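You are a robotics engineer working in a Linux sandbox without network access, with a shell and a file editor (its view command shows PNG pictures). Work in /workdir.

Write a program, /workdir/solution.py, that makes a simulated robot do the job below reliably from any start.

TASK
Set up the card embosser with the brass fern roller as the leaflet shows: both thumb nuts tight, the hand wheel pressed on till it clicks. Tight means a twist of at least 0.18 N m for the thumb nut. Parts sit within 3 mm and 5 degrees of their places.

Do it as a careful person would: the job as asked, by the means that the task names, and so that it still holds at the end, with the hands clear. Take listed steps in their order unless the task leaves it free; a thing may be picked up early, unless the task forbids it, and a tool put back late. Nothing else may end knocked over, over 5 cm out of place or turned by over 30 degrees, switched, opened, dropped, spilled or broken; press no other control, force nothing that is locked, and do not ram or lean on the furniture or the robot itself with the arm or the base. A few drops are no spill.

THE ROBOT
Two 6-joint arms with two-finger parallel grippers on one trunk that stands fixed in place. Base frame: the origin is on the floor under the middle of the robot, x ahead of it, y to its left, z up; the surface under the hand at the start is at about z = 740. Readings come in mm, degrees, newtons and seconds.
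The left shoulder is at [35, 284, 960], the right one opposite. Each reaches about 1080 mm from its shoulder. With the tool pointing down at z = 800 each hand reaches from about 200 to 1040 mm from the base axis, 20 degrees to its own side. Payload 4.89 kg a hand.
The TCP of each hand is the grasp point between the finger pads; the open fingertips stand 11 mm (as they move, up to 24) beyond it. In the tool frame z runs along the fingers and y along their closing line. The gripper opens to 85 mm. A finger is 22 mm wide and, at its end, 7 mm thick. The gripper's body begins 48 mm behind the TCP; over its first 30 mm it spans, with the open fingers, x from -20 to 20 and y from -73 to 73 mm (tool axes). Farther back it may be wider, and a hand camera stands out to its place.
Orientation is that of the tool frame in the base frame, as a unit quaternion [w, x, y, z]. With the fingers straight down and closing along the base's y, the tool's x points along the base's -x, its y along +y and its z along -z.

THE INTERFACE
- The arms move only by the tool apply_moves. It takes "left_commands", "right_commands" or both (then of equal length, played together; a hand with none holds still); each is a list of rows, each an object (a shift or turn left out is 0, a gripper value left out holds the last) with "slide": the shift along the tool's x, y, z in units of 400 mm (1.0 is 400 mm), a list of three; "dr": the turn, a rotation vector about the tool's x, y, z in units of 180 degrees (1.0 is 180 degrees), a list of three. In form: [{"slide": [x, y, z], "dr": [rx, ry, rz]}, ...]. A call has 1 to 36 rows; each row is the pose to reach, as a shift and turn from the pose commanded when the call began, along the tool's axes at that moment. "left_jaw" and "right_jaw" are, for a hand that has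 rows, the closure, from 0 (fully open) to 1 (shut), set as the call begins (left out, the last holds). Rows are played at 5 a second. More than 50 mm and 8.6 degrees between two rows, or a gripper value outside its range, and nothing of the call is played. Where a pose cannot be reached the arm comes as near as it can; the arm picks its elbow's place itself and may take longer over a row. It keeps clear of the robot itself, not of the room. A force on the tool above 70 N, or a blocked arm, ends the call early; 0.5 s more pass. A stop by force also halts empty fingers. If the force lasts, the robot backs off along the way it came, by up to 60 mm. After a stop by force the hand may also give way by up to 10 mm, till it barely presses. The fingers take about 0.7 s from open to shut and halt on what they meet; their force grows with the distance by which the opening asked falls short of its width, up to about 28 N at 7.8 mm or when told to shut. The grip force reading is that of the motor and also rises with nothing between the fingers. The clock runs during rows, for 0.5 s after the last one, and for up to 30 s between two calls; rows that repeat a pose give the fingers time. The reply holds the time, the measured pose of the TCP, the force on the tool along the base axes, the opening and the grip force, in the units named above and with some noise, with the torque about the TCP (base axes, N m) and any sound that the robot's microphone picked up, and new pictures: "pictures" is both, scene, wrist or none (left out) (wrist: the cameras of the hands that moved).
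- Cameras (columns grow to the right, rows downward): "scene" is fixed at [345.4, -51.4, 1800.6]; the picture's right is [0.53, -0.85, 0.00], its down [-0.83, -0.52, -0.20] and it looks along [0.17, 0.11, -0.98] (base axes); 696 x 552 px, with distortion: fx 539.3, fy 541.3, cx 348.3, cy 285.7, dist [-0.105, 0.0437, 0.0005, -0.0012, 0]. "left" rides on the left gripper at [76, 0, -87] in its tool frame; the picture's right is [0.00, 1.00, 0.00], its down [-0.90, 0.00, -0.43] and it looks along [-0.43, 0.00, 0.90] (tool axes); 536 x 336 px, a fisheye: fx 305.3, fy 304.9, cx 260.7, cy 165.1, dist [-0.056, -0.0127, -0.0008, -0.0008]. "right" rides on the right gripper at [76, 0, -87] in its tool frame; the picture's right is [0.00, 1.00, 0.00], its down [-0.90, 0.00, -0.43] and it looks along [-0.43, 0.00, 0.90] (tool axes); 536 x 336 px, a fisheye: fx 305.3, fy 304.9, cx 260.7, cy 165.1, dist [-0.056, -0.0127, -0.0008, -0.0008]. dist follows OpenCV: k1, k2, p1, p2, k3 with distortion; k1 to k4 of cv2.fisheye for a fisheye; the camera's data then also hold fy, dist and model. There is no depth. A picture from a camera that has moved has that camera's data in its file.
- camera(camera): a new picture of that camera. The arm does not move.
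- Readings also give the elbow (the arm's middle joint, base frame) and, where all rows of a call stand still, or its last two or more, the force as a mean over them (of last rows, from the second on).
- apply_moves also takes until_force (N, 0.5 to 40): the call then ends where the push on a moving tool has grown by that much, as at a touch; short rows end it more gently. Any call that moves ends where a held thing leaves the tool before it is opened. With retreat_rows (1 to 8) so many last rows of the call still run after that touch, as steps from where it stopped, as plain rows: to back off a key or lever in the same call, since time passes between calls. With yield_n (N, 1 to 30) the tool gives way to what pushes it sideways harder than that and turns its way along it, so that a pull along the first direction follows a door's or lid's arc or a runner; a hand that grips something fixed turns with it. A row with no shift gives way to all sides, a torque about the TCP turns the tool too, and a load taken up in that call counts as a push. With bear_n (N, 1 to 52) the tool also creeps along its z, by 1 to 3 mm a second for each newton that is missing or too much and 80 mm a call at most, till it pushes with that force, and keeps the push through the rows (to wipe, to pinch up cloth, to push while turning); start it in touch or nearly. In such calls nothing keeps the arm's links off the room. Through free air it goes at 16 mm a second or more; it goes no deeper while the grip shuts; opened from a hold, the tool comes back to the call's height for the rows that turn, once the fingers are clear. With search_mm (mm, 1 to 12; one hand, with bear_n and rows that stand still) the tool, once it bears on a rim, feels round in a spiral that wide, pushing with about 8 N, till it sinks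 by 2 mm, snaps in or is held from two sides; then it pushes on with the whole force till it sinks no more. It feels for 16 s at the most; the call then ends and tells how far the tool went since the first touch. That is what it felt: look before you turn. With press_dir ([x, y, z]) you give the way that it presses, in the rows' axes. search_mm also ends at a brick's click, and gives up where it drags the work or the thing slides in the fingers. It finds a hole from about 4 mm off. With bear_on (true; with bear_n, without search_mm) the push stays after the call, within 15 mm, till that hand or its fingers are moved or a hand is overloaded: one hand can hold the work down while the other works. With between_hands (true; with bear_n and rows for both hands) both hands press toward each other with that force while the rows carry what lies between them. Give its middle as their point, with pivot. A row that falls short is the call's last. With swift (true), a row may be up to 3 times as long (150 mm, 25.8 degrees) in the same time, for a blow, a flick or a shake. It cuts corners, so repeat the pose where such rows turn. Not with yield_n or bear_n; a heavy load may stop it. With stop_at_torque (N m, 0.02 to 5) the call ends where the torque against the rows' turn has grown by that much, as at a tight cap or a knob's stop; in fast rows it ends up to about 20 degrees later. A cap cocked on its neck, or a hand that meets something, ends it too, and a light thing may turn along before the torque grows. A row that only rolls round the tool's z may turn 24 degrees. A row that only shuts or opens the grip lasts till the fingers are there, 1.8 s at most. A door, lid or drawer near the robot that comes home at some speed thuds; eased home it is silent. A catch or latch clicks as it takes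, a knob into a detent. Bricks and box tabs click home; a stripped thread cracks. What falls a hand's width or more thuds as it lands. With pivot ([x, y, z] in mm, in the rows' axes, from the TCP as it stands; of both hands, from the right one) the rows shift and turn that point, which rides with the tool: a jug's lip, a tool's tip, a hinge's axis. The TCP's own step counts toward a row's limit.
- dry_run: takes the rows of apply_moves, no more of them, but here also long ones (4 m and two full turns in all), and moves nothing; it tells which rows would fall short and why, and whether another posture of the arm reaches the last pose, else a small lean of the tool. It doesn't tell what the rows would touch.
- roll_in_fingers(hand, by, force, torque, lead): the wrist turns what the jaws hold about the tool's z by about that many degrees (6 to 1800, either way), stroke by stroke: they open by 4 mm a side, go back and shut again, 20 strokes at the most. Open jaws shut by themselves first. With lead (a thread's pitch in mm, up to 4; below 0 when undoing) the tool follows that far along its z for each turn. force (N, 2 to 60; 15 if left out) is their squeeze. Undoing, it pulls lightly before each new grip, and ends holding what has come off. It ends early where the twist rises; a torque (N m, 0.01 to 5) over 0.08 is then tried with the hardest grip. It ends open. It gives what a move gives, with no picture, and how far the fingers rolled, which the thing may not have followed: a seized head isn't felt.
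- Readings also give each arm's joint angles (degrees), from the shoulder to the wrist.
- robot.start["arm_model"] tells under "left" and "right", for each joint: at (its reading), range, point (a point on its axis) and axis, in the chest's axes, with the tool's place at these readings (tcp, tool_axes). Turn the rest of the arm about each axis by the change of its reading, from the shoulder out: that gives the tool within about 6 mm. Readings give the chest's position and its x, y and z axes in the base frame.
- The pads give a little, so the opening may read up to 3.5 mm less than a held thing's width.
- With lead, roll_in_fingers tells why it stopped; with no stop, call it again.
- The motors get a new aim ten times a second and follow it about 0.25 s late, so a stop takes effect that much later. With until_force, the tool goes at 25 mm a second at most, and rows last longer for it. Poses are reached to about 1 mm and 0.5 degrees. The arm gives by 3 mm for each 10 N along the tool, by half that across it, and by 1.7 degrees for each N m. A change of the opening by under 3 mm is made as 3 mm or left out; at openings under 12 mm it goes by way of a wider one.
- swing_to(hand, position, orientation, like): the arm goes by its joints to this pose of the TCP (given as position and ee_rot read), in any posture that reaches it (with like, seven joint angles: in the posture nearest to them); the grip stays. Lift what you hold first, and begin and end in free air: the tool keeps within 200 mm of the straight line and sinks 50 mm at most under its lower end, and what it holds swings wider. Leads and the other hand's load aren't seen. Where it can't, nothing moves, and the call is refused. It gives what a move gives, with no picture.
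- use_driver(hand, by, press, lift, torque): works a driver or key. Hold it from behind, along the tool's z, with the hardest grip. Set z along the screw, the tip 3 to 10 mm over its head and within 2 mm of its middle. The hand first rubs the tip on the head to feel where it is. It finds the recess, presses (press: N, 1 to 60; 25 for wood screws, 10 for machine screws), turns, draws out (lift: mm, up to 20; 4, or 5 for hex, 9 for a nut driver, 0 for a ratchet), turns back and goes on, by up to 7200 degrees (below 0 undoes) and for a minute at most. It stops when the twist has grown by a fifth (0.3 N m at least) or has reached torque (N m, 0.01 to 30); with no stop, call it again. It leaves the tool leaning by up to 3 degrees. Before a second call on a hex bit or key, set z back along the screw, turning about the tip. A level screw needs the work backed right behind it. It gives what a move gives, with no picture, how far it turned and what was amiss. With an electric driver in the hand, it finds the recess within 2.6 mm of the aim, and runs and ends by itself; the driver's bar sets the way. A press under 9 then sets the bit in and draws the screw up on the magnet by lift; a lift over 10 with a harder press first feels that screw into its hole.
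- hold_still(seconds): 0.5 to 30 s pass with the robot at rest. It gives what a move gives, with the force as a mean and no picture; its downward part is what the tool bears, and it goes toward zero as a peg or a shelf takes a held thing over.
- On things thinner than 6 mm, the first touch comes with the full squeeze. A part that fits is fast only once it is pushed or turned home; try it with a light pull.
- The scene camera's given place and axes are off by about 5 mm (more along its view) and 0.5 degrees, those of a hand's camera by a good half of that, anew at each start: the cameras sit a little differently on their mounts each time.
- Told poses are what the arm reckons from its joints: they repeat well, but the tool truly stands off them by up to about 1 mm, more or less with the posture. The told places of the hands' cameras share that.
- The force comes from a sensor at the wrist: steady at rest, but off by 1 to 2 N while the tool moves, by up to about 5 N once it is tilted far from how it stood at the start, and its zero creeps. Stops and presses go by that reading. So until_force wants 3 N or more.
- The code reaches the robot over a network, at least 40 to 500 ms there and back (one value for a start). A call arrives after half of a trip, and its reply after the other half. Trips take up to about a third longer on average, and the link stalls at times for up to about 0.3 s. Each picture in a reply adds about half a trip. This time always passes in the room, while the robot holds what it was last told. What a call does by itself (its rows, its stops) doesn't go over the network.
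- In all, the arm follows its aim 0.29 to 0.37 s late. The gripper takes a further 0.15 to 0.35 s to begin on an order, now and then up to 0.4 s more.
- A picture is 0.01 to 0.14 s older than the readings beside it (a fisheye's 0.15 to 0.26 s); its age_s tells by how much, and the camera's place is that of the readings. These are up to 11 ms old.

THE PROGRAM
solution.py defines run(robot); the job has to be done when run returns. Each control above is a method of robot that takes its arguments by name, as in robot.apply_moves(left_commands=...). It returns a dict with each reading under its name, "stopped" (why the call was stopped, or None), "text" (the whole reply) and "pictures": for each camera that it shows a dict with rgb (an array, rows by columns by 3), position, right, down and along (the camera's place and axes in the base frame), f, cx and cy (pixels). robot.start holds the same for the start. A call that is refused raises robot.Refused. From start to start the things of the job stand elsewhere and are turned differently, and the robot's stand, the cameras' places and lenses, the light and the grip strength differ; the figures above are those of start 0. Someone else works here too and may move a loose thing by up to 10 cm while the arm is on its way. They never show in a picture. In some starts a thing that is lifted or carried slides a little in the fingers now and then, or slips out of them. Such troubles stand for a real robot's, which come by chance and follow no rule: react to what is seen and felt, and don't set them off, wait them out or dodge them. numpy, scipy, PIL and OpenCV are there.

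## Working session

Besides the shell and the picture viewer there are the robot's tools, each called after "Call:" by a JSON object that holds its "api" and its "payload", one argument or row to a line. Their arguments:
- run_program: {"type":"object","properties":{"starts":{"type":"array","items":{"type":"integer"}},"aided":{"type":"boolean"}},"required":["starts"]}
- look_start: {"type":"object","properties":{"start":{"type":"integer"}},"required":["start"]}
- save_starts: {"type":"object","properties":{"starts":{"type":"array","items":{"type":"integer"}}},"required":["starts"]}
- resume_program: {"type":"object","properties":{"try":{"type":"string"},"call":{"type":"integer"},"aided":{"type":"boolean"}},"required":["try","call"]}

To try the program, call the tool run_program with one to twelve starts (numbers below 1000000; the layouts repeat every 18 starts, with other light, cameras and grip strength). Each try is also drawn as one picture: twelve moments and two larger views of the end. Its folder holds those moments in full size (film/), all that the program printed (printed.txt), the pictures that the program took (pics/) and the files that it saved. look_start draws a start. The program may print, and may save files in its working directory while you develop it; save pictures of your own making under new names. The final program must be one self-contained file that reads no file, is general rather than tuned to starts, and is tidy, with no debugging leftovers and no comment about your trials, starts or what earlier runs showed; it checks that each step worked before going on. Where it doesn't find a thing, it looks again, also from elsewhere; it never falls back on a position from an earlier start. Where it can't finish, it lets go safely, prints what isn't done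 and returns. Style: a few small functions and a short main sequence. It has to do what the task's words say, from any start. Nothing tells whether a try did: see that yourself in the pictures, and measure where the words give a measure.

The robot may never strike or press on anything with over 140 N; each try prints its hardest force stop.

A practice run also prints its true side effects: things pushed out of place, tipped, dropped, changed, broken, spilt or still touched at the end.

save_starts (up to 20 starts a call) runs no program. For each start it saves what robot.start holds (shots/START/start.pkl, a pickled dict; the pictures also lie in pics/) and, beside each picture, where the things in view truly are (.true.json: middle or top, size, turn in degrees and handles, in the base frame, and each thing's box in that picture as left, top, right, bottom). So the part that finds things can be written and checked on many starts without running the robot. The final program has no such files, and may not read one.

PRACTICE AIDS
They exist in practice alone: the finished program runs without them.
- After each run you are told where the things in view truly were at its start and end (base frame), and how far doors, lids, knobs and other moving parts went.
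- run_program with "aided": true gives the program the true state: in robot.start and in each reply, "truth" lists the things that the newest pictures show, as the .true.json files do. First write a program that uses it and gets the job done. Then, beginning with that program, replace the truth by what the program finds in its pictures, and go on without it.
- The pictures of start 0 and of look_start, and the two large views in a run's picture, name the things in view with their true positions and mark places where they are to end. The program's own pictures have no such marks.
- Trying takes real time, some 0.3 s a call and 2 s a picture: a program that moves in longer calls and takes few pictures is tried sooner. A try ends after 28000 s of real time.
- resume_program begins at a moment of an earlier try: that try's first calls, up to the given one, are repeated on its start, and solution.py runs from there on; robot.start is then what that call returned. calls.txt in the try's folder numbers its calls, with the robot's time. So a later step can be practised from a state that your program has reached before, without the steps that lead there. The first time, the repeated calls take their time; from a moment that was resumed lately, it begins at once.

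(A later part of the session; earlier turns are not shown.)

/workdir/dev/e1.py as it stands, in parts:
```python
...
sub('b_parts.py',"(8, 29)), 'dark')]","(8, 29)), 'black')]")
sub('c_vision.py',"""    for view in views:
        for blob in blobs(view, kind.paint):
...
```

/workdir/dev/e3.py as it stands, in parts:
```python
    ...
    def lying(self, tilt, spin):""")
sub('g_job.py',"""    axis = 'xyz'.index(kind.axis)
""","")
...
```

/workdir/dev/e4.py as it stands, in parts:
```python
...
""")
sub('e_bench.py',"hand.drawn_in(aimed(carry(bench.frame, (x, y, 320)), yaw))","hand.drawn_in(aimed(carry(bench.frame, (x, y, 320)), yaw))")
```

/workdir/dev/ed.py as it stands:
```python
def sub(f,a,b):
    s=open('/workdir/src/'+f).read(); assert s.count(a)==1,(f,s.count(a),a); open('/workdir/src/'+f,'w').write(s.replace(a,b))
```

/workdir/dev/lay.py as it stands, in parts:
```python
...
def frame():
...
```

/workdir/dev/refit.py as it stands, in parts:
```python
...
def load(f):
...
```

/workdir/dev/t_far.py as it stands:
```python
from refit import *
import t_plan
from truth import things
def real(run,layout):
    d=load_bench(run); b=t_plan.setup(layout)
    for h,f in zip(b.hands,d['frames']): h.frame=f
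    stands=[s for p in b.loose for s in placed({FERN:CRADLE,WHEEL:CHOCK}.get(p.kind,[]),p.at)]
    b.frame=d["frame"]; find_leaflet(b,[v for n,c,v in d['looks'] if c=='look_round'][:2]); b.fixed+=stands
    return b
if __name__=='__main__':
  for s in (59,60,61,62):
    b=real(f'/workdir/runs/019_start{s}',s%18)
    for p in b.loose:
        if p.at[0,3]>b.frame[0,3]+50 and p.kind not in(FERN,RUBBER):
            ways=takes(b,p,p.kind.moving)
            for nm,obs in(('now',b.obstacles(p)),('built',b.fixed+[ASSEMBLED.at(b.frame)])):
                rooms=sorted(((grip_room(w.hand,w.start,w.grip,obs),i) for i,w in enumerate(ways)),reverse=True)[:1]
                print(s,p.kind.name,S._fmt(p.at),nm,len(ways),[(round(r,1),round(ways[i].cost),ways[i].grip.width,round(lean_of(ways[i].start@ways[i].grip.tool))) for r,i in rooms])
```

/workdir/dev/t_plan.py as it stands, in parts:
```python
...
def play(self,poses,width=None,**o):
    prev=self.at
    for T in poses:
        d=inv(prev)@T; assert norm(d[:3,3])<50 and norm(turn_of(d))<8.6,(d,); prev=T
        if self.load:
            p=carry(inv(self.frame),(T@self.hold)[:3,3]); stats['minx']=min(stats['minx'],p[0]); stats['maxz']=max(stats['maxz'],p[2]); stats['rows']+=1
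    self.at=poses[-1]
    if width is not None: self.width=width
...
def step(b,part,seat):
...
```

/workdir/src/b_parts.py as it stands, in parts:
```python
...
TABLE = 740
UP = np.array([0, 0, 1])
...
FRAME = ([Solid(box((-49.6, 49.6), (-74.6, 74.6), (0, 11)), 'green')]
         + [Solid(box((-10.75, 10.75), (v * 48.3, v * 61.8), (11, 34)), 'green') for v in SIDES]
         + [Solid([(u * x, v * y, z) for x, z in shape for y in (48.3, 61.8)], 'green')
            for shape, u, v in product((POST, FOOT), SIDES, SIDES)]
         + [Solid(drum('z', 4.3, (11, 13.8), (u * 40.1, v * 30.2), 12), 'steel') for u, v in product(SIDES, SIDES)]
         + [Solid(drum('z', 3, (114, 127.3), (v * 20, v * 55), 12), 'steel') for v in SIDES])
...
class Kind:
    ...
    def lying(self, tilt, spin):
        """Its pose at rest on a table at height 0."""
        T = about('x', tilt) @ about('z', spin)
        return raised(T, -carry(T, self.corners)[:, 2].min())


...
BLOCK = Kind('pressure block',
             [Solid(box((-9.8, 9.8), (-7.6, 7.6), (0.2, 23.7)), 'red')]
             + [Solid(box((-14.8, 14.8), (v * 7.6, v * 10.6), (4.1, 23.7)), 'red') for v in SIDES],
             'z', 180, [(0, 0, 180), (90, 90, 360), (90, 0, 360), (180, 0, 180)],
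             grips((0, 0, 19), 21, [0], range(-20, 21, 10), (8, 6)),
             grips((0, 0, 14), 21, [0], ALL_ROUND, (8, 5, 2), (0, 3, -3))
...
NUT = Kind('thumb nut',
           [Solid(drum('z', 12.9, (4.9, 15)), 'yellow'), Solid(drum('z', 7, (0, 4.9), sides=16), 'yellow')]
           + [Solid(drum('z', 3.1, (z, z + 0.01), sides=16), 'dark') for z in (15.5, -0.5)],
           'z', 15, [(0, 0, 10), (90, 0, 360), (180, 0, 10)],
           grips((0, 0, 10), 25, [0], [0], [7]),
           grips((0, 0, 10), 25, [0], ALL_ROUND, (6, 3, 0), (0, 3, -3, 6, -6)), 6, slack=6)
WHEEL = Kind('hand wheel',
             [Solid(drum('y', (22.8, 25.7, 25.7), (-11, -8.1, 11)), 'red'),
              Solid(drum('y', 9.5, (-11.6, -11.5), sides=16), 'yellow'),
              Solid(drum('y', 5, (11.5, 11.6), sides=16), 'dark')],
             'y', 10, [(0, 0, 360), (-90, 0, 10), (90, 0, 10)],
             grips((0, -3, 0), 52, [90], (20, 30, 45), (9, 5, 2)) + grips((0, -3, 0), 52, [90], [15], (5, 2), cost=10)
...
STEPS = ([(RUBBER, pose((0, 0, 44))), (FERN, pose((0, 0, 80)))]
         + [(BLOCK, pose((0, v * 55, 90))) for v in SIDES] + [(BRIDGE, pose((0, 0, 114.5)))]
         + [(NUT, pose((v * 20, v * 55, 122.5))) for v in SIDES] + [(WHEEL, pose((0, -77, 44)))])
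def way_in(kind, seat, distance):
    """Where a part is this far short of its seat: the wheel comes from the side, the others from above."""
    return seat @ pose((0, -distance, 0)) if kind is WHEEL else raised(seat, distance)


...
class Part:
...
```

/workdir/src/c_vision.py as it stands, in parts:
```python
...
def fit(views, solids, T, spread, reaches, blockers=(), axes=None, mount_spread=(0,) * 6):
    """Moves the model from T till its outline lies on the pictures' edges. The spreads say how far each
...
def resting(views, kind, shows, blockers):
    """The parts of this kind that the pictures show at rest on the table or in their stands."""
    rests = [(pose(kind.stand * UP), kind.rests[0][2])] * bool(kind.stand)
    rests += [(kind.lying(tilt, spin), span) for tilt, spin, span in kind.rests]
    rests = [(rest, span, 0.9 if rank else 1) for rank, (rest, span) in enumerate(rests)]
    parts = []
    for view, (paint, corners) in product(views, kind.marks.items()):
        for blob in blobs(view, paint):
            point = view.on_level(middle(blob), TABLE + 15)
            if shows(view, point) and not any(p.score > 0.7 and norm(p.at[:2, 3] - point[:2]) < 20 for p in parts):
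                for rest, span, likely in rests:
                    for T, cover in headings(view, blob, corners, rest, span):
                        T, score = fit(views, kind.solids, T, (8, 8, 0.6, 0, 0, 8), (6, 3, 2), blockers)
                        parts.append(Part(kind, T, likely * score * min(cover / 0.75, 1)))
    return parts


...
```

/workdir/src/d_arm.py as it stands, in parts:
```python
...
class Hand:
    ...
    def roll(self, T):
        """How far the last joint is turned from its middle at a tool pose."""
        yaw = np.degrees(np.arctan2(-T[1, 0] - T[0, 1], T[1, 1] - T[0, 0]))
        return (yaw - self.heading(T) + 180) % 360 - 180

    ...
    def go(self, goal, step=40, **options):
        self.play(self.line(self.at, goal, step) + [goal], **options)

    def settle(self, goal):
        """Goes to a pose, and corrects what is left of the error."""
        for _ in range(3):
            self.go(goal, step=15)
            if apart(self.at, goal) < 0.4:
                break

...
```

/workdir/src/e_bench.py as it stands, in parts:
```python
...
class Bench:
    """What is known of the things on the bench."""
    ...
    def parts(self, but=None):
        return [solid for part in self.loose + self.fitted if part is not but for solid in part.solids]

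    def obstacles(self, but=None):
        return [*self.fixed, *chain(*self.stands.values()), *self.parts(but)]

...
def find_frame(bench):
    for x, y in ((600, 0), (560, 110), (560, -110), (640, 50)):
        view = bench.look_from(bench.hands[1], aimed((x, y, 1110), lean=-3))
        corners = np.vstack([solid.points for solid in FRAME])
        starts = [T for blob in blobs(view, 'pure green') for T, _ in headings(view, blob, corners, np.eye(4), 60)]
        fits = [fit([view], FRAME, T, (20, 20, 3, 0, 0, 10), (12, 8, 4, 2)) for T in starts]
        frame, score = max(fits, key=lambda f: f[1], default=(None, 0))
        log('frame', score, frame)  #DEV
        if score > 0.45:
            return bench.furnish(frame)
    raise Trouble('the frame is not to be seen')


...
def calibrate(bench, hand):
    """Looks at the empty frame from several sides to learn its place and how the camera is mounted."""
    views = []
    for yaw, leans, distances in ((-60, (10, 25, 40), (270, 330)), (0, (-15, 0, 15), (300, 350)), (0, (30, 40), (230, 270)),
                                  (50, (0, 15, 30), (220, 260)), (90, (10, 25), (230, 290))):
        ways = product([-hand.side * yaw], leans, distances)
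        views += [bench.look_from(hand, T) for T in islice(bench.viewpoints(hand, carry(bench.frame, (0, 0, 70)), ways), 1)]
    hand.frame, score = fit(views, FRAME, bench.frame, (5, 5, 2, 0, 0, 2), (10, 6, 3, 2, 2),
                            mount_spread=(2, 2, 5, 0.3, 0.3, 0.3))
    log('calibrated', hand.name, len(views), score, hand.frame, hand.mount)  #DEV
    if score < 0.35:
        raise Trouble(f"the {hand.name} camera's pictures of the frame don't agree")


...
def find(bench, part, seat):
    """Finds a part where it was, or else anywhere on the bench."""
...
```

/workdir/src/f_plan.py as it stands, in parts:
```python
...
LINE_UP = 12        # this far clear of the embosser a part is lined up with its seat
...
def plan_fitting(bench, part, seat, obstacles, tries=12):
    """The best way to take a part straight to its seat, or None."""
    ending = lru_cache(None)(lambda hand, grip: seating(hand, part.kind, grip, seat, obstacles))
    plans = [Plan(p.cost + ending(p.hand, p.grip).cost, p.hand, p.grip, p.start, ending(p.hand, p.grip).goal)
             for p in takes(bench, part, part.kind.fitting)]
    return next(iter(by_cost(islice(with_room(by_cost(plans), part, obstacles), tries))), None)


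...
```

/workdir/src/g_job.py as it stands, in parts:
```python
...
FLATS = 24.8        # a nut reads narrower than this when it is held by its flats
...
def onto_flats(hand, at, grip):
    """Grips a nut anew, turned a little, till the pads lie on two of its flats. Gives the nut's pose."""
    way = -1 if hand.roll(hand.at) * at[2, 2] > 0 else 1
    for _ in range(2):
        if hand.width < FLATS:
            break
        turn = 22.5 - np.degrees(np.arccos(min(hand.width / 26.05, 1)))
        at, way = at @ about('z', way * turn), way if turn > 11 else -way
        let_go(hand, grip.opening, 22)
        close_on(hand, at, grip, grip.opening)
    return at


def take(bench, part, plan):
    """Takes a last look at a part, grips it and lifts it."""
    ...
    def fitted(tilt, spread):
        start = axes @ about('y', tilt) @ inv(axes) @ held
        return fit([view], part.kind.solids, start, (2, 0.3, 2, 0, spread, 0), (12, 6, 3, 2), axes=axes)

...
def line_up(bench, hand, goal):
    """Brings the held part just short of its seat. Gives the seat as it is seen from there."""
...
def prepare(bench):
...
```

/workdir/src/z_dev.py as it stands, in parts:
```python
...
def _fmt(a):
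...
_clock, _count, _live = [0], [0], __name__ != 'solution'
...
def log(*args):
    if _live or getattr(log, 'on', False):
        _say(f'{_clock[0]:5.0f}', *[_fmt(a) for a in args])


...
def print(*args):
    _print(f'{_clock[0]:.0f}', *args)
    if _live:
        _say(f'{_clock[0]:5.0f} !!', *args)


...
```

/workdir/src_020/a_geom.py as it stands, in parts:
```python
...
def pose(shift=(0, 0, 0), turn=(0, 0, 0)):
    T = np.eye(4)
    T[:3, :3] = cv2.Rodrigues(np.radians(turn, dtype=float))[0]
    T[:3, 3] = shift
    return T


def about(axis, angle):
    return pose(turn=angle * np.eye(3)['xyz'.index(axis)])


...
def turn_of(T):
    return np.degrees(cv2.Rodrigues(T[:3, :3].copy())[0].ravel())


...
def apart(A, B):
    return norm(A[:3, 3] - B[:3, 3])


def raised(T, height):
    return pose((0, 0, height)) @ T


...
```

```bash
cd /workdir/runs; grep -v -E "survey|stopped|hold|frame here" 021_start87/log.txt | awk '{ if ($0 ~ /recognise thumb/) f=1; if (f) print }' | cut -c1-170 | head -24; echo; grep -v -E "survey|stopped|hold|frame here" 021_start79/log.txt | awk '{ if ($0 ~ /recognise thumb/) f=1; if (f) print }' | grep -v "in seat" | cut -c1-190 | head -40
```

```text
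  558 recognise thumb nut <887.7 -207.6 740.4 | 0.0 0.0 -10.3> ((0.93, <890.3 -208.0 737.4 | 0.0 0.0 4.9>))
   [k052_inspect]   558 in seat? 360.98 0.00 <33.9 -338.0 -122.2 | 0.0 0.0 4.6>
   [k053_take]   564 take right thumb nut 0.96 <-0.6 -0.1 -0.0 | 0.0 0.0 -0.0> tool <889.7 -208.2 765.7 | 7.7 -179.8 0.0> 0.00
  569   gripped <0.6 0.5 -0.3 | -0.1 -0.0 0.1> 24.00 45.10 [-0.10 1.00 0.80]
  577   set down <776.6 -105.5 736.9 | 0.1 0.0 0.1> [-0.50 0.50 1.60]
  589 recognise thumb nut <776.6 -105.5 736.9 | 0.1 0.0 0.1> ((0.88, <776.6 -105.6 737.5 | 0.0 0.0 -10.0>))
   [k055_inspect]   589 in seat? 276.56 0.00 <-79.4 -235.1 -122.2 | 0.0 0.0 -10.2>
   [k056_take]   594 take right thumb nut 0.88 <-0.5 0.0 -0.0 | 0.0 0.0 0.0> tool <776.1 -105.8 765.8 | 31.3 -177.3 0.0> 0.00
  600   gripped <0.4 0.1 -0.1 | 0.2 0.0 0.0> 25.70 44.40 [-0.20 0.10 0.30]
  607   gripped <0.4 0.0 -0.2 | -0.1 -0.0 -0.2> 24.00 44.80 [0.20 -0.10 1.10]
  615   set down <776.5 -105.6 736.6 | 0.1 -0.2 0.0> [0.50 0.60 0.50]
  626 recognise thumb nut <776.5 -105.6 736.6 | 0.1 -0.2 0.0> ((0.88, <776.2 -105.8 737.4 | 0.0 0.0 8.2>))
   [k058_inspect]   626 in seat? 276.86 0.00 <-79.8 -235.3 -122.2 | 0.0 0.0 8.0>
   [k059_take]   632 take right thumb nut 0.91 <-0.6 -0.3 -0.0 | 0.0 0.0 -0.0> tool <775.7 -106.2 765.7 | 12.9 -179.5 0.0> 0.00
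  638   gripped <0.4 0.7 0.2 | 0.1 0.0 0.1> 24.00 44.70 [0.00 0.80 0.60]
  646   set down <776.3 -106.0 737.2 | -0.1 0.1 0.0> [0.60 0.00 -0.10]
  657 recognise thumb nut <776.3 -106.0 737.2 | -0.1 0.1 0.0> ((0.92, <776.4 -105.9 737.2 | 0.0 0.0 6.6>))
   [k061_inspect]   657 in seat? 276.95 0.00 <-79.6 -235.3 -122.4 | 0.0 0.0 6.4>
   [k062_take]   663 take right thumb nut 0.96 <-0.7 -0.1 -0.0 | 0.0 0.0 0.0> tool <775.7 -106.1 765.5 | 10.4 -179.7 0.0> 0.00
  668   gripped <0.6 0.1 -0.3 | -0.1 0.2 -0.0> 24.00 44.60 [-0.10 -0.20 0.70]
  676   set down <776.2 -105.5 737.0 | 0.1 -0.1 -0.3> [0.00 -0.10 0.40]
  688 recognise thumb nut <776.2 -105.5 737.0 | 0.1 -0.1 -0.3> ((0.95, <776.3 -105.9 737.3 | 0.0 0.0 10.1>))
   [k064_inspect]   688 in seat? 276.97 0.00 <-79.6 -235.4 -122.3 | 0.0 0.0 9.8>
   [k065_take]   694 take right thumb nut 0.90 <-0.4 -0.2 -0.0 | 0.0 0.0 -0.0> tool <775.9 -106.2 765.6 | 15.8 -179.3 0.0> 0.00

  366 recognise thumb nut <659.9 -277.0 740.4 | 0.0 0.0 -2.3> ((0.95, <660.4 -276.8 739.3 | 0.0 0.0 27.5>))
   [k029_take]   370 take right thumb nut 0.90 <-0.0 0.2 -0.0 | 0.0 0.0 -0.0> tool <660.4 -276.6 766.6 | 4.0 180.0 0.0> 0.00
  376   gripped <0.4 0.3 -0.2 | -0.1 0.5 0.2> 25.50 27.80 [-0.20 0.30 0.70]
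  383   gripped <0.0 0.2 -0.3 | 0.0 -0.3 -0.1> 23.90 27.50 [-0.30 0.00 0.10]
  386 !! Trying again: the thumb nut slipped out of the fingers.
  397 recognise thumb nut <669.7 -230.0 742.6 | -0.4 0.1 43.6> ((0.90, <635.6 -268.0 754.3 | 178.0 -26.6 -0.0>))
   [k030_inspect]   407 recognise thumb nut <635.6 -268.0 754.3 | 178.0 -26.6 -0.0> ((0.88, <635.7 -268.0 754.3 | 178.3 -24.5 -0.0>))
   [k032_take]   413 take right thumb nut 0.97 <-0.0 0.5 0.0 | -0.0 0.0 0.0> tool <635.7 -267.5 765.6 | 1.1 180.0 -0.0> 0.00
  418   gripped <0.4 0.0 0.2 | -0.0 -0.1 0.2> 25.50 28.00 [-0.10 0.40 0.20]
  424   gripped <-0.0 0.0 -0.1 | -0.1 -0.1 -0.2> 25.80 27.80 [0.00 0.30 0.30]
  431   gripped <-0.1 0.1 0.1 | 0.1 0.3 0.2> 25.50 27.80 [-0.30 0.10 0.70]
  434 !! Trying again: the thumb nut slipped out of the fingers.
  446 recognise thumb nut <624.6 -204.8 757.4 | -0.2 -180.0 0.5> ((0.89, <626.8 -220.8 754.1 | 179.8 7.6 0.0>))
   [k034_take]   451 take right thumb nut 1.00 <0.3 0.2 0.0 | 0.0 0.0 0.0> tool <626.5 -220.6 768.4 | 7.6 -179.8 0.0> 0.00
  457   gripped <0.1 0.0 -0.1 | -0.1 0.1 0.2> 25.10 27.90 [0.30 0.30 0.20]
  463   gripped <0.0 -0.4 0.1 | -0.0 0.1 -0.1> 25.50 27.30 [0.20 0.50 0.50]
  470   gripped <-0.5 -0.5 0.2 | -0.0 0.1 -0.0> 23.90 27.30 [0.10 0.20 0.70]
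  478   set down <624.5 -204.7 753.6 | -0.2 179.8 0.0> [-0.20 0.00 0.60]
  490 recognise thumb nut <624.5 -204.7 753.6 | -0.2 179.8 0.0> ((0.88, <623.9 -205.0 754.3 | 179.7 10.0 0.0>))
   [k037_take]   495 take right thumb nut 0.97 <-0.3 -0.0 0.0 | 0.0 0.0 0.0> tool <624.2 -205.0 765.6 | 10.0 -179.7 0.0> 0.00
  500   gripped <-0.0 0.0 0.0 | 0.0 -0.2 -0.1> 24.70 27.50 [0.10 0.30 0.60]
  508   set down <624.8 -204.9 753.7 | 0.0 179.9 -0.2> [-0.40 0.40 0.90]
  519 recognise thumb nut <624.8 -204.9 753.7 | 0.0 179.9 -0.2> ((0.89, <624.4 -205.1 754.0 | 179.8 9.3 0.0>))
   [k040_take]   525 take right thumb nut 0.97 <-0.2 -0.0 0.0 | 0.0 0.0 0.0> tool <624.6 -205.1 768.3 | 9.3 -179.8 0.0> 0.00
  530   gripped <-0.3 0.1 0.4 | -0.0 0.1 0.1> 25.50 27.50 [-0.20 0.00 0.40]
  536   gripped <0.7 -0.4 -0.0 | -0.1 -0.0 0.1> 25.80 27.90 [-0.70 0.30 0.30]
  543   gripped <0.0 -0.1 0.1 | -0.1 -0.0 -0.0> 25.10 27.30 [0.10 0.80 0.40]
  551   set down <623.9 -205.0 753.8 | -0.2 -179.8 -0.0> [0.30 0.30 0.80]
  563 recognise thumb nut <623.9 -205.0 753.8 | -0.2 -179.8 -0.0> ((0.89, <623.4 -205.2 753.9 | 178.7 -21.5 -0.0>))
   [k043_take]   568 take right thumb nut 0.97 <-0.1 0.2 0.0 | -0.0 0.0 0.0> tool <623.5 -204.9 768.2 | 2.0 -180.0 -0.0> 0.00
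  573   gripped <-0.0 -0.4 0.4 | -0.1 0.1 0.1> 25.10 27.90 [-0.30 0.40 0.30]
  580   gripped <-0.1 -0.5 0.2 | 0.4 -0.1 -0.3> 25.50 27.50 [-0.30 0.10 0.90]
  587   gripped <-0.1 0.6 -0.2 | -0.1 0.1 -0.1> 23.90 27.60 [0.20 0.20 1.00]
  594   set down <624.1 -205.0 753.7 | 0.2 180.0 0.2> [0.00 0.50 0.20]
  607 recognise thumb nut <624.1 -205.0 753.7 | 0.2 180.0 0.2> ((0.87, <623.7 -205.1 754.2 | 179.8 8.9 0.0>))
   [k046_take]   612 take right thumb nut 0.99 <0.1 -0.1 0.0 | -0.0 0.0 0.0> tool <623.6 -205.2 765.5 | 8.9 -179.8 0.0> 0.00
  617   gripped <-0.7 0.2 0.2 | 0.1 -0.6 0.0> 23.90 27.90 [-0.10 0.70 0.30]
  625   set down <624.7 -205.2 753.8 | -0.4 -179.9 0.4> [-0.10 0.20 0.70]
  637 recognise thumb nut <624.7 -205.2 753.8 | -0.4 -179.9 0.4> ((0.87, <624.4 -205.4 754.1 | 179.9 6.1 0.0>))
   [k049_take]   642 take right thumb nut 0.97 <0.1 -0.1 0.0 | 0.0 0.0 0.0> tool <624.3 -205.6 768.4 | 6.1 -179.9 0.0> 0.00
```

```bash
cd /workdir/runs && grep -h calibrated 02[01]_start*/log.txt | cut -c22-140; for s in 75 77 78 79 80 87 88 92; do echo -n "$s: "; grep -E "recognise (thumb|pressure|bridge)" 021_start$s/log.txt | grep -oE "\(\([0-9.]+, <[-0-9. ]+" | awk '{if ($NF<745) printf "%s ", $NF}' | cut -c1-60; done
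```

```text
  37 calibrated left 5 0.71 <684.6 74.7 740.0 | 0.0 0.0 -0.0> <-0.7 -29.5 -113.0 | -0.4 -0.1 0.1>
  64 calibrated right 5 0.65 <685.0 75.0 740.6 | 0.0 0.0 0.1> <-0.4 -32.0 -109.7 | 0.0 0.1 -0.0>
  33 calibrated left 5 0.70 <734.3 74.1 740.2 | 0.0 0.0 -0.1> <-2.6 -33.7 -110.5 | 0.2 0.0 -0.2>
  55 calibrated right 5 0.70 <734.9 74.9 739.5 | 0.0 0.0 0.0> <-0.8 -28.5 -114.5 | -0.1 -0.0 0.3>
  39 calibrated left 5 0.76 <784.9 75.6 739.7 | 0.0 0.0 -0.1> <-1.7 -32.7 -115.6 | 0.1 0.2 -0.0>
  61 calibrated right 4 0.70 <784.6 75.0 738.6 | 0.0 0.0 -0.0> <0.4 -31.7 -110.3 | 0.3 -0.0 -0.1>
  41 calibrated left 5 0.79 <784.9 -24.6 740.5 | 0.0 0.0 0.1> <4.5 -30.0 -108.0 | -0.0 0.1 -0.1>
  68 calibrated right 5 0.61 <785.1 -25.1 740.2 | 0.0 0.0 0.0> <2.5 -32.2 -115.6 | -0.1 0.0 -0.1>
  36 calibrated left 5 0.82 <835.6 125.4 740.6 | 0.0 0.0 0.0> <-1.8 -29.7 -112.6 | 0.2 0.0 -0.2>
  57 calibrated right 4 0.70 <834.7 125.0 739.5 | 0.0 0.0 0.1> <0.6 -30.5 -108.3 | -0.0 0.1 -0.2>
  39 calibrated left 4 0.69 <835.0 -75.6 740.0 | 0.0 0.0 -0.2> <-0.6 -30.7 -110.2 | -0.3 0.1 0.1>
  68 calibrated right 5 0.59 <834.9 -75.4 740.3 | 0.0 0.0 0.2> <-0.6 -32.7 -108.5 | -0.2 0.3 -0.1>
  44 calibrated left 5 0.78 <834.6 124.0 741.8 | 0.0 0.0 0.2> <2.8 -33.6 -110.0 | -0.1 0.3 -0.1>
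  66 calibrated right 4 0.70 <834.9 125.2 740.8 | 0.0 0.0 0.1> <2.6 -31.8 -107.7 | 0.0 0.3 -0.3>
  40 calibrated left 5 0.77 <685.0 -25.1 740.2 | 0.0 0.0 -0.1> <2.7 -30.9 -114.3 | -0.0 0.1 -0.0>
  66 calibrated right 5 0.68 <684.5 -25.2 739.2 | 0.0 0.0 -0.0> <-0.5 -31.2 -109.6 | 0.1 0.1 0.2>
  38 calibrated left 5 0.68 <785.1 -24.9 739.4 | 0.0 0.0 0.1> <-4.4 -29.9 -109.1 | 0.0 0.4 -0.2>
  63 calibrated right 5 0.65 <785.5 -24.8 740.9 | 0.0 0.0 0.1> <1.9 -31.3 -115.9 | -0.1 0.3 0.1>
  40 calibrated left 5 0.79 <834.9 74.8 739.9 | 0.0 0.0 -0.1> <-0.4 -30.2 -110.7 | 0.2 0.1 0.1>
  61 calibrated right 4 0.59 <835.2 74.7 737.1 | 0.0 0.0 0.2> <0.1 -31.4 -118.1 | -0.2 0.1 -0.0>
  39 calibrated left 5 0.75 <835.0 25.5 740.7 | 0.0 0.0 0.1> <-1.0 -31.4 -114.1 | -0.1 0.0 0.1>
  61 calibrated right 4 0.67 <834.6 26.3 740.8 | 0.0 0.0 0.0> <-0.1 -31.4 -104.4 | -0.3 -0.2 -0.1>
  35 calibrated left 5 0.71 <785.2 74.9 740.7 | 0.0 0.0 0.2> <-0.1 -30.6 -111.2 | 0.0 0.3 0.1>
  55 calibrated right 4 0.69 <784.8 75.6 739.2 | 0.0 0.0 0.4> <-1.1 -30.7 -108.4 | -0.2 0.3 0.2>
75: 738.9 739.2 738.6 739.3 739.2 740.5 739.5 739.2 
77: 740.4 740.3 740.4 740.3 740.2 740.6 740.7 740.7 
78: 740.8 741.3 741.5 741.2 741.0 741.3 741.3 740.7 740.5 
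79: 739.3 739.3 739.2 739.3 
80: 740.5 740.6 740.5 740.6 740.5 740.7 740.5 
87: 740.1 737.6 737.5 737.4 737.5 737.4 737.2 737.3 737.6 737.3 
88: 740.6 741.2 740.7 740.3 740.6 740.3 740.8 
92: 740.3 739.1 739.5 739.3 739.2 739.3 
```

```bash
cd /workdir/dev && cat > e6.py <<'E'
from ed import sub
sub('e_bench.py',"(20, 20, 3, 0, 0, 10)","(20, 20, 0, 0, 0, 10)")
sub('e_bench.py',"(5, 5, 2, 0, 0, 2)","(5, 5, 0, 0, 0, 2)")
sub('c_vision.py',"""                        parts.append(Part(kind, T, likely""","""                        T[2, 3] = TABLE + rest[2, 3]
                        parts.append(Part(kind, T, likely""")
sub('g_job.py',"""    way = -1 if hand.roll(hand.at) * at[2, 2] > 0 else 1
    for _ in range(2):
        if hand.width < FLATS:
            break
        turn = 22.5 - np.degrees(np.arccos(min(hand.width / 26.05, 1)))
        at, way = at @ about('z', way * turn), way if turn > 11 else -way
""","""    turns, misfit = np.arange(-22, 23, 2), 0
    for _ in range(3):
        if hand.width < FLATS:
            break
        misfit += (26 * np.cos(np.radians(22.5 - abs(turns))) - hand.width) ** 2
        turn = turns[misfit.argmin()]
        at, turns = at @ about('z', turn), (turns - turn + 22.5) % 45 - 22.5
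""")
E
python3 e6.py; cd ..; ./build.sh dev; cd dev; cat > t_cal.py <<'E'
from refit import *
for f in sorted(glob.glob('/workdir/runs/02[01]_start*/k00[12]_calibrate.pkl'))[::1]:
    d=load(f); T=d['T'].copy(); T[2,3]=740; m=d['views'][0].mount
    for v in d['views']: v.mount=m
    F,s=fit(d['views'],FRAME,T,(5,5,0,0,0,2),(10,6,3,2,2),**d['options'])
    print(f[18:31],S._fmt(d['result'][0]),round(d['result'][1],2),'->',S._fmt(F),round(s,2))
E
python3 t_cal.py | awk 'NR%2==0'; cat > t_flip.py <<'E'
from t_far import *
from t_plan import step
b=real('/workdir/runs/021_start79',7)
for kind,seat in STEPS[:5]:
    part=min((p for p in b.loose if p.kind is kind),key=lambda p:apart(p.at,b.frame@seat)); part.at=b.frame@seat; b.loose.remove(part); b.fitted.append(part)
for kind,seat,tilt,spin in ((NUT,STEPS[5][1],180,0),(NUT,STEPS[6][1],90,0),(BLOCK,STEPS[2][1],180,0),(BLOCK,STEPS[2][1],90,0),(BLOCK,STEPS[2][1],90,90),(WHEEL,STEPS[7][1],90,0),(WHEEL,STEPS[7][1],-90,0)):
  for xy,yaw in (((-60,-180),20),((-100,10),110),((120,-330),200)):
    bb=copy.copy(b); bb.loose=list(b.loose); bb.fitted=list(b.fitted)[:2 if kind is BLOCK else 5]
    part=Part(kind,pose((*(b.frame[:2,3]+xy),740),(0,0,yaw))@kind.lying(tilt,spin)); bb.loose=[p for p in bb.loose if p.kind is not kind]+[part]
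    for h in b.hands: h.load=None; h.at=h.home
    try: print(kind.name,tilt,spin,xy,' | '.join(' '.join(x.split()[i] for i in(0,1,4,5)) for x in step(bb,part,seat) if 'fasten' not in x))
    except Trouble as e: print(kind.name,tilt,spin,xy,'TROUBLE',e)
E
python3 t_flip.py
```

```text
1456 ../solution.py
start72/k002_ <685.0 75.0 740.6 | 0.0 0.0 0.1> 0.65 -> <685.0 75.0 740.0 | 0.0 0.0 0.1> 0.66
start73/k002_ <734.9 74.9 739.5 | 0.0 0.0 0.0> 0.7 -> <734.9 74.9 740.0 | 0.0 0.0 -0.0> 0.7
start74/k002_ <784.6 75.0 738.6 | 0.0 0.0 -0.0> 0.7 -> <784.6 75.1 740.0 | 0.0 0.0 -0.0> 0.68
start76/k002_ <785.1 -25.1 740.2 | 0.0 0.0 0.0> 0.61 -> <785.1 -25.1 740.0 | 0.0 0.0 0.0> 0.62
start75/k002_ <834.7 125.0 739.5 | 0.0 0.0 0.1> 0.7 -> <834.7 124.9 740.0 | 0.0 0.0 0.1> 0.69
start77/k002_ <834.9 -75.4 740.3 | 0.0 0.0 0.2> 0.59 -> <834.9 -75.4 740.0 | 0.0 0.0 0.3> 0.61
start78/k002_ <834.9 125.2 740.8 | 0.0 0.0 0.1> 0.7 -> <834.9 125.2 740.0 | 0.0 0.0 0.1> 0.7
start79/k002_ <684.5 -25.2 739.2 | 0.0 0.0 -0.0> 0.68 -> <684.5 -25.2 740.0 | 0.0 0.0 -0.0> 0.69
start80/k002_ <785.5 -24.8 740.9 | 0.0 0.0 0.1> 0.65 -> <785.5 -24.8 740.0 | 0.0 0.0 0.1> 0.63
start87/k002_ <835.2 74.7 737.1 | 0.0 0.0 0.2> 0.59 -> <834.9 75.0 740.0 | 0.0 0.0 0.2> 0.58
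start88/k002_ <834.6 26.3 740.8 | 0.0 0.0 0.0> 0.67 -> <834.6 26.2 740.0 | 0.0 0.0 0.1> 0.67
start92/k002_ <784.8 75.6 739.2 | 0.0 0.0 0.4> 0.69 -> <784.8 75.7 740.0 | 0.0 0.0 0.4> 0.69
thumb nut 180 0 (-60, -180) MOVE r room20 lean30>60 | MOVE r room20 lean0>0 | MOVE r room20 lean0>0 | MOVE r room20 lean0>0 | MOVE r room20 lean0>0 | MOVE r room20 lean0>0
thumb nut 180 0 (-100, 10) MOVE r room20 lean30>60 | MOVE l room20 lean45>45 | fit l room20 lean0>0
thumb nut 180 0 (120, -330) MOVE r room20 lean30>60 | MOVE r room20 lean45>45 | fit r room20 lean0>0
thumb nut 90 0 (-60, -180) MOVE r room20 lean45>45 | fit r room20 lean0>0
thumb nut 90 0 (-100, 10) MOVE r room20 lean15>15 | MOVE r room20 lean0>0 | MOVE r room20 lean0>0 | MOVE r room20 lean0>0 | MOVE r room20 lean0>0 | MOVE r room20 lean0>0
thumb nut 90 0 (120, -330) MOVE r room20 lean30>60 | fit r room20 lean0>0
pressure block 180 0 (-60, -180) MOVE r room20 lean30>60 | MOVE l room6 lean30>60 | fit r room20 lean0>0
pressure block 180 0 (-100, 10) MOVE l room15 lean30>60 | MOVE r room20 lean45>45 | fit l room20 lean0>0
pressure block 180 0 (120, -330) MOVE r room3 lean30>60 | MOVE l room6 lean30>60 | fit r room20 lean0>0
pressure block 90 0 (-60, -180) MOVE r room17 lean45>45 | fit r room20 lean0>0
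pressure block 90 0 (-100, 10) MOVE r room12 lean0>0 | MOVE r room20 lean0>0 | MOVE r room20 lean0>0 | MOVE r room20 lean0>0 | MOVE r room20 lean0>0 | MOVE r room20 lean0>0
pressure block 90 0 (120, -330) MOVE r room3 lean49>41 | fit r room20 lean0>0
pressure block 90 90 (-60, -180) MOVE r room16 lean45>45 | fit r room20 lean0>0
pressure block 90 90 (-100, 10) MOVE r room12 lean0>0 | MOVE l room3 lean30>60 | fit l room20 lean0>0
pressure block 90 90 (120, -330) MOVE r room4 lean45>45 | fit r room20 lean0>0
hand wheel 90 0 (-60, -180) MOVE r room20 lean30>60 | fit r room16 lean20>22
hand wheel 90 0 (-100, 10) MOVE r room20 lean30>60 | fit r room20 lean20>22
hand wheel 90 0 (120, -330) MOVE r room13 lean30>60 | fit r room16 lean20>22
hand wheel -90 0 (-60, -180) fit r room14 lean45>46
hand wheel -90 0 (-100, 10) fit r room13 lean45>46
hand wheel -90 0 (120, -330) fit r room12 lean60>31
```

```bash
cd /workdir/runs && grep -v -E "survey|stopped|hold|frame here|in seat" 021_start88/log.txt | awk '{ if ($0 ~ /recognise hand/) f=1; if (f) print }' | cut -c1-170 | head -12; echo; grep -v -E "survey|stopped|in seat|part " 021_start77/log.txt | cut -c1-170 | sed -n '5,75p'
```

```text
  714 recognise hand wheel <1023.4 -283.9 771.8 | 0.0 0.0 32.4> ((0.48, <1024.4 -284.4 770.5 | 5.8 -16.6 31.4>))
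   [k044_take]   721 take right hand wheel 0.55 <-0.2 2.4 0.1 | -0.1 -0.0 -0.1> tool <1020.8 -292.5 784.0 | -131.8 68.5 0.6> 31.45
  727   gripped <-0.5 -1.4 -1.9 | -0.1 -0.1 -0.1> 50.70 29.20 [-2.10 0.70 7.20]
  738   lined up <0.3 -20.8 -0.6 | 0.1 0.3 -0.1> [-0.80 -0.30 0.60]
  740   in <0.4 -1.9 0.0 | -0.2 -0.2 -0.1> [-1.20 -0.10 0.90]
  751 recognise hand wheel <834.7 -52.7 784.8 | -0.2 -0.2 -0.0> ((0.85, <834.4 -52.6 784.3 | -0.1 -0.5 0.6>))
  761   press 10 <0.2 -0.7 0.5 | 0.0 0.3 0.0> [-3.50 -10.00 1.80] 
  763   press 14 <-0.1 -0.9 0.4 | 0.0 0.5 -0.0> [-3.90 -14.10 2.10] 
  766   press 18 <-0.2 -0.8 0.5 | 0.2 0.6 0.1> [-2.50 -16.90 1.50] 
  768   press 22 <-0.9 -0.9 0.8 | -0.0 0.7 0.1> [-6.00 -21.70 2.10] snap
  779 recognise hand wheel <834.4 -52.6 784.3 | -0.1 -0.5 0.6> ((0.87, <834.6 -50.5 784.6 | -0.2 -0.4 0.1>))
  779 !! The embosser is set up.

   68 leaflet 0.67 <930.3 -60.0 740.3 | 0.0 0.0 -0.1> (0.58, 0.59, 0.65, 0.67)
   91 recognise thumb nut <897.6 -58.1 740.5 | 0.0 0.0 -5.0> ((0.96, <898.9 -60.1 740.4 | 0.0 0.0 8.6>))
   [k003_inspect]    [k004_take]   121 take right thumb nut 0.89 <1.4 -0.2 0.0 | 0.0 0.0 -0.0> tool <900.3 -60.1 768.7 | 0.9 -180.0 0.0> 0.00
  127   gripped <-0.1 -0.1 -0.4 | -0.2 -0.2 -0.0> 25.50 24.60 [-0.10 0.00 0.30]
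  135 !! Trying again: the fingers did not close on the part.
  147 recognise thumb nut <898.9 -60.1 740.4 | 0.0 0.0 8.6> ((0.88, <899.2 -60.5 740.3 | 0.0 0.0 -15.7>))
   [k005_inspect]    [k006_take]   168 take right thumb nut 0.88 <1.0 -0.1 -0.0 | 0.0 0.0 0.0> tool <900.2 -60.6 771.6 | 1.1 180.0 0.0> 0.00
  173   gripped <0.6 -0.2 -0.4 | 0.0 0.3 -0.3> 25.50 24.60 [-0.10 -0.10 -0.10]
  180   gripped <0.2 0.0 -0.6 | 0.1 0.0 0.2> 24.00 25.30 [-0.20 1.00 2.10]
   [k007_hold]   188   hold 1.00 <-1.0 -0.3 1.0 | 0.0 0.0 0.0> 0.97 <-1.5 -0.4 1.5 | 0.0 -2.5 0.0>
  192   set down <705.0 -55.4 739.4 | -0.1 -0.1 30.0> [0.20 0.30 -0.10]
  205 recognise thumb nut <705.0 -55.4 739.4 | -0.1 -0.1 30.0> ((0.95, <703.7 -55.9 740.4 | 0.0 0.0 -17.3>))
   [k008_inspect]   222 recognise rubber roller <730.1 189.3 772.1 | 0.0 0.0 30.2> ((0.75, <730.8 189.5 772.4 | 0.0 0.0 30.1>))
   [k010_take]   230 take left rubber roller 0.86 <0.1 0.1 0.0 | 0.0 0.0 -0.1> tool <730.9 189.7 786.7 | 89.9 155.9 0.0> 0.00
  235   gripped <0.3 0.1 -0.2 | 0.4 -0.1 -0.1> 35.60 24.50 [0.00 0.20 0.50]
   [k011_hold]   242   hold 0.66 <0.1 -0.1 -0.4 | 0.0 0.0 0.0> 0.64 <0.2 -0.1 -0.5 | 0.0 0.3 0.0>
   [k012_line_up]   242   frame here 0.71 <0.4 0.3 0.0 | 0.0 0.0 0.0>
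  247   lined up <28.0 0.1 78.8 | 0.1 -0.0 0.1> [-0.10 0.00 -2.20]
  250   in <22.7 0.4 64.9 | 0.1 -0.0 0.1> [-1.00 -0.40 -3.00]
  253   in <8.6 -0.4 25.8 | -0.0 0.3 0.1> [-1.20 -0.50 -2.50]
  255   in <6.6 0.3 20.2 | -0.1 0.4 0.2> [-1.70 -0.10 -2.90]
  256   in <6.8 0.2 20.7 | -0.0 0.3 0.1> [-1.10 -0.60 -3.00]
   [k013_hold]   262   hold 0.62 <0.0 0.0 -0.0 | 0.0 0.0 0.0> 0.62 <0.1 0.0 -0.1 | -0.0 0.2 0.0>
   [k014_line_up]   262   frame here 0.75 <0.3 0.2 0.0 | 0.0 0.0 0.0>
  267   lined up <28.8 0.1 79.3 | 0.1 -0.3 0.2> [-0.50 -0.10 -2.50]
  269   in <23.5 -0.4 65.5 | 0.1 -0.3 0.2> [-0.60 0.30 -2.30]
  271   in <20.0 0.6 55.9 | 0.1 -0.3 0.2> [-2.10 -0.50 -1.00]
  272   in <19.8 0.4 55.6 | -0.0 -0.2 0.1> [-1.00 -0.30 -2.70]
   [k015_hold]   277   hold 0.66 <-0.0 0.0 -0.0 | 0.0 0.0 0.0> 0.66 <0.1 0.0 -0.2 | 0.0 0.4 0.0>
   [k016_line_up]   277   frame here 0.70 <0.4 0.2 0.0 | 0.0 0.0 0.0>
  280   lined up <28.5 0.0 78.8 | -0.0 -0.2 0.1> [0.10 -0.20 -1.60]
  282   in <24.8 0.4 70.1 | 0.1 -0.1 0.2> [-0.50 -0.60 -2.50]
  284   in <24.7 0.4 70.0 | 0.1 -0.1 0.2> [-1.10 0.00 -2.70]
   [k017_hold]   288   hold 0.67 <-0.1 -0.0 0.1 | 0.0 0.0 0.0> 0.64 <0.1 -0.0 -0.1 | 0.0 0.8 -0.0>
   [k018_line_up]   288   frame here 0.63 <0.4 0.3 0.0 | 0.0 0.0 0.0>
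  294   lined up <28.8 -0.2 79.6 | 0.0 -0.1 0.1> [0.10 -0.40 -2.40]
  295   in <26.2 0.1 71.3 | 0.1 0.1 0.1> [-0.30 1.50 -2.80]
  297   in <26.2 0.1 71.1 | 0.1 0.1 0.1> [-0.80 1.30 -2.40]
   [k019_hold]   302   hold 0.62 <-0.0 0.1 0.1 | 0.0 0.0 0.0> 0.68 <0.2 0.0 -0.3 | -0.0 0.8 0.0>
   [k020_line_up]   302   frame here 0.69 <0.3 0.3 0.0 | 0.0 0.0 0.0>
  304   lined up <28.9 -0.2 78.7 | -0.1 0.1 -0.4> [-0.20 0.20 -2.10]
  306   in <24.7 0.0 67.5 | -0.0 0.0 -0.4> [-0.80 -0.60 -2.80]
  307   in <24.7 0.1 67.5 | -0.0 0.0 -0.4> [-0.90 0.30 -1.40]
   [k021_hold]   312   hold 0.66 <-0.0 -0.0 -0.1 | 0.0 0.0 0.0> 0.68 <0.2 -0.0 -0.3 | -0.0 0.7 0.0>
   [k022_line_up]   312   frame here 0.73 <0.4 0.2 0.0 | 0.0 0.0 0.0>
  317   lined up <29.1 0.5 78.2 | 0.0 0.2 0.1> [0.00 -0.30 -2.00]
  319   in <24.8 0.3 65.6 | -0.1 0.2 -0.0> [-0.10 -0.50 -2.60]
  320   in <24.3 0.1 65.3 | 0.1 -0.1 -0.2> [-2.20 0.10 -0.70]
   [k023_hold]   325   hold 0.67 <0.1 -0.0 -0.0 | 0.0 0.0 0.0> 0.67 <0.3 -0.0 -0.2 | -0.0 0.6 0.0>
   [k024_line_up]   325   frame here 0.68 <0.3 0.2 0.0 | 0.0 0.0 0.0>
  330   lined up <29.1 -0.3 78.2 | 0.2 -0.0 -0.2> [-0.10 -0.20 -2.00]
  332   in <24.4 -0.2 69.6 | 0.2 0.1 -0.2> [-0.50 -0.10 -1.40]
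  333   in <24.3 0.0 69.6 | 0.3 0.1 -0.3> [-0.50 -0.20 -1.20]
   [k025_hold]   338   hold 0.64 <-0.0 0.0 0.0 | 0.0 0.0 0.0> 0.62 <0.2 0.0 -0.2 | -0.0 0.7 0.0>
   [k026_line_up]   338   frame here 0.72 <0.4 0.3 0.0 | 0.0 0.0 0.0>
  340   lined up <28.8 -0.3 78.9 | -0.5 0.0 0.0> [-0.10 0.20 -1.80]
  342   in <25.8 -0.3 71.2 | -0.5 0.0 -0.0> [-0.50 0.00 -1.40]
  343   in <26.1 -0.1 71.0 | -0.6 -0.1 -0.0> [-0.60 0.30 -2.00]
  345 !! Trying again: the rubber roller does not go into its seat.
   [k027_hold]   350   hold 0.78 <0.1 0.0 0.1 | 0.0 0.0 0.0> 0.80 <0.1 0.0 -0.0 | 0.0 0.3 0.0>
  354   set down <730.6 189.7 773.0 | 0.2 0.3 30.2> [0.70 0.40 -1.40]
  367 recognise rubber roller <730.6 189.7 773.0 | 0.2 0.3 30.2> ((0.76, <730.6 189.5 772.2 | 0.0 0.0 30.1>))
   [k029_take]   372 take left rubber roller 0.81 <-0.0 0.1 0.0 | 0.0 0.0 -0.1> tool <730.5 189.6 786.5 | 90.0 155.9 0.0> 0.00
  379   gripped <-0.4 0.2 -0.3 | 0.1 0.1 -0.2> 35.60 24.70 [0.10 0.70 0.70]
   [k030_hold]   386   hold 0.61 <0.1 -0.1 -0.5 | 0.0 0.0 0.0> 0.61 <0.2 -0.1 -0.7 | -0.0 0.4 -0.0>
   [k031_line_up]   386   frame here 0.69 <0.3 0.3 0.0 | 0.0 0.0 0.0>
  390   lined up <28.6 -0.5 79.0 | -0.1 0.2 0.3> [0.20 -0.20 -2.00]
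  393   in <24.6 -0.4 66.9 | -0.1 0.4 0.3> [-1.10 -0.20 -2.00]
  394   in <24.6 -0.3 67.0 | -0.1 0.2 0.3> [-0.10 -0.10 -2.70]
   [k032_hold]   399   hold 0.64 <-0.0 0.1 0.1 | 0.0 0.0 0.0> 0.64 <0.0 0.0 0.0 | 0.0 0.1 0.0>
   [k033_line_up]   399   frame here 0.75 <0.4 0.4 0.0 | 0.0 0.0 0.0>
```

```bash
cd /workdir/dev && cat > stat_in.py <<'E'
import sys,glob,re,numpy as np
for f in sorted(sum((glob.glob(f'/workdir/runs/{a}*/log.txt') for a in sys.argv[2:]),[])):
    kind=None; out=[]; 
    for l in open(f):
        m=re.search(r'take (\w+) (\w+ \w+)',l)
        if m: kind=m[2]; hand=m[1][0]
        if kind and re.search(sys.argv[1],kind):
            m=re.search(r'(lined up|   in) <(\S+) (\S+) (\S+) \| (\S+) (\S+) (\S+)> \[(\S+) (\S+) (\S+)\]',l)
            if m:
                v=np.array(m.groups()[1:],float)
                if m[1]=='lined up': ax=v[:3]/np.linalg.norm(v[:3]); f0=v[6:]; out.append(f' | {kind[0]}{hand}'+(f'{np.degrees(np.arctan2(v[0],v[2])):.0f}:' if 'roller' in kind else ':'))
                else: out.append(f' {v[:3]@ax:.0f}'+(f'({v[6]-f0[0]:.0f},{v[7]-f0[1]:.0f})' if v[:3]@ax>6 else ''))
    print(f.split('/')[-2][9:],''.join(out).replace('-0','0')[:330])
E
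python3 stat_in.py roller 020 021; python3 stat_in.py 'block|bridge' 020 021;  python3 stat_in.py 'nut|wheel' 020 021
```

```text
72  | rl0: 71(0,1) 70(0,0) | rl0: 2 | fl0: 1
73  | rl0: 71(0,1) 71(0,0) | rl0: 28(-1,0) 1 | fl-1: 38(-1,-1) 37(-1,0) 18(-2,0) 12(-1,0) 3 1 | fl0: 40(0,0) 40(0,2) | fl-1: 42(0,0) 40(0,2) 37(0,2) 36(0,4) | fl0: 24(1,1) 23(1,1) | fl0: 43(0,0) 43(0,0) | fl0: 42(-1,1) 34(-1,3) 34(-3,4) | fl0: 39(0,3) 34(0,2) 34(0,2) | fl0: 3 3 | fl0: 42(1,0) 40(0,0) 40(0,1)
74  | rl0: 1 | fl1: 0
76  | rl0: 1 | fl0: 0
75  | rl0: 0 | fl0: 1
77  | rl20: 69(-1,0) 27(-1,0) 21(-2,0) 22(-1,-1) | rl20: 70(0,0) 59(-2,0) 59(0,0) | rl20: 74(-1,0) 74(-1,0) | rl20: 76(0,2) 76(-1,2) | rl20: 72(-1,-1) 72(-1,0) | rl20: 70(0,0) 70(-2,0) | rl20: 74(0,0) 74(0,0) | rl20: 76(0,0) 76(0,0) | rl20: 71(-1,0) 71(0,0) | rl20: 72(0,-1) 1 | fl20: 33(-1,1) 28(0,0) 27(-1,0) | fl19: 0
78  | rl0: 1 | fl0: 1
79  | rl0: 1 | fl0: 1
80  | rl0: 61(1,-1) 55(1,1) 35(0,1) 12(-1,0) 6(0,-1) 6 | rl0: 1 | fl0: 33(-1,1) 1
87  | rl0: 2 | fl0: 1 | fl0: 1 | fl0: 0 | fl0: 4 4 | fl0: 1 | fl0: 1 | fl0: 1
88  | rl0: 1 | fl0: 0
92  | rl0: 1 | fl0: 1
72  | pr: 0 | pr: -1 | bl: 0
73  | pl: 3 1 | pr: 1 | br: 0
74  | pl: 2 | pr: 0
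76  | pl: 1 | pr: 0 | br: 0
75  | pl: 0 | pl: 0 | bl: 0
77  | pr: 1 | pr: 2 2 | pr: 3 3 | pr: 18(0,-1) 7(-1,-1) 3 3 | pr: 0 | br: 1
78  | pl: -1 | pr: 2 2 | pr: 2 2 | pr: 7(0,-1) 2 2 | pr: 0 | bl: 0
79  | pr: 0 | pr: 2 | br: 1
80  | pr: 0 | pr: 0 | br: 0
87  | pl: 3 3 | pl: 2 2 | pr: 0 | bl: 1
88  | pr: 0 | pr: 2 | br: 0
92  | pl: 0 | pr: 1 | br: 0
72  | tr: 4 | tr: 4 | hr: 1
73  | tl: 4 | tr: 5 | hr: 12(0,0) 12(0,1) | hr: 1
74 
76  | tl: 5 | tr: 3 | hr: 12(0,0) 11(0,1) | hr: 1
75  | tl: 4 | tl: 4 | hr: 13(1,-1) 13(1,-1) | hr: 12(0,0) 1
77  | tr: 5 | tr: 4 | hr: 12(0,1) 12(1,0) | hr: 13(0,-2) 13(0,-1) | hr: 1
78  | tl: 4 | tl: 4 | hr: 1
79 
80  | tr: 5 | tr: 4 | hr: 1
87 
88  | tl: 5 | tr: 5 | hr: 2
92  | tl: 5 | tr: 5 | hr: 1
```

```bash
cd /workdir && cat exp.sh && cat > dev/exp4.py <<'E'


def run(robot):
    bench = Bench(robot)
    prepare(bench)
    kind, seat = STEPS[0]
    part = [p for p in bench.loose if p.kind is kind][0]
    find(bench, part, seat)
    plan = plan_fitting(bench, part, seat, bench.obstacles(part))
    take(bench, part, plan)
    hand = plan.hand
    for off in ((1.3, 0), (-1.3, 0), (0, 1.8), (0, -1.8)):
        for variant in 'ABCD':
            try:
                s = pose((*off, 0)) @ line_up(bench, hand, plan.goal)
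                hand.settle(way_in(kind, s, kind.entry + 2) @ inv(hand.hold))
                t0, notes = _clock[0], []
                way = list(hand.at[:3, :3].T @ -UP)
                for k in range(3):
                    if variant == 'A':
                        hand.go(raised(s, -1.5) @ inv(hand.hold), step=4, until_force=5 + 2 * k)
                    if variant == 'B':
                        hand.go(raised(hand.at, -1.5 - (hand.at @ hand.hold - s)[2, 3]), step=4, until_force=6, yield_n=2)
                    if variant == 'C':
                        hand.play([hand.at] * 20, bear_n=4, press_dir=list(hand.at[:3, :3].T @ -UP), yield_n=2)
                    if variant == 'D':
                        hand.play([hand.at] * 20, bear_n=4, press_dir=list(hand.at[:3, :3].T @ -UP), search_mm=3)
                    now = hand.at @ hand.hold
                    notes.append((now - s)[:3, 3].round(1))
                    if (now - s)[2, 3] < 3:
                        break
                log('EXP', off, variant, f'{_clock[0] - t0:.0f}s', notes, turn_of(inv(s) @ now), hand.force)
                hand.go(raised(hand.at, kind.entry + LINE_UP - (now - s)[2, 3]), step=15)
            except Trouble as e:
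                log('EXP', off, variant, 'TROUBLE', str(e)[:200])
                if not hand.load:
                    return
E
./exp.sh dev/exp4.py
```

```text
#!/bin/bash
# exp.sh file : dev build with an experiment's run() appended
cd /workdir; cat src/[a-z]_*.py $1 > solution.py; python3 -m py_compile solution.py && wc -l solution.py
1493 solution.py
```

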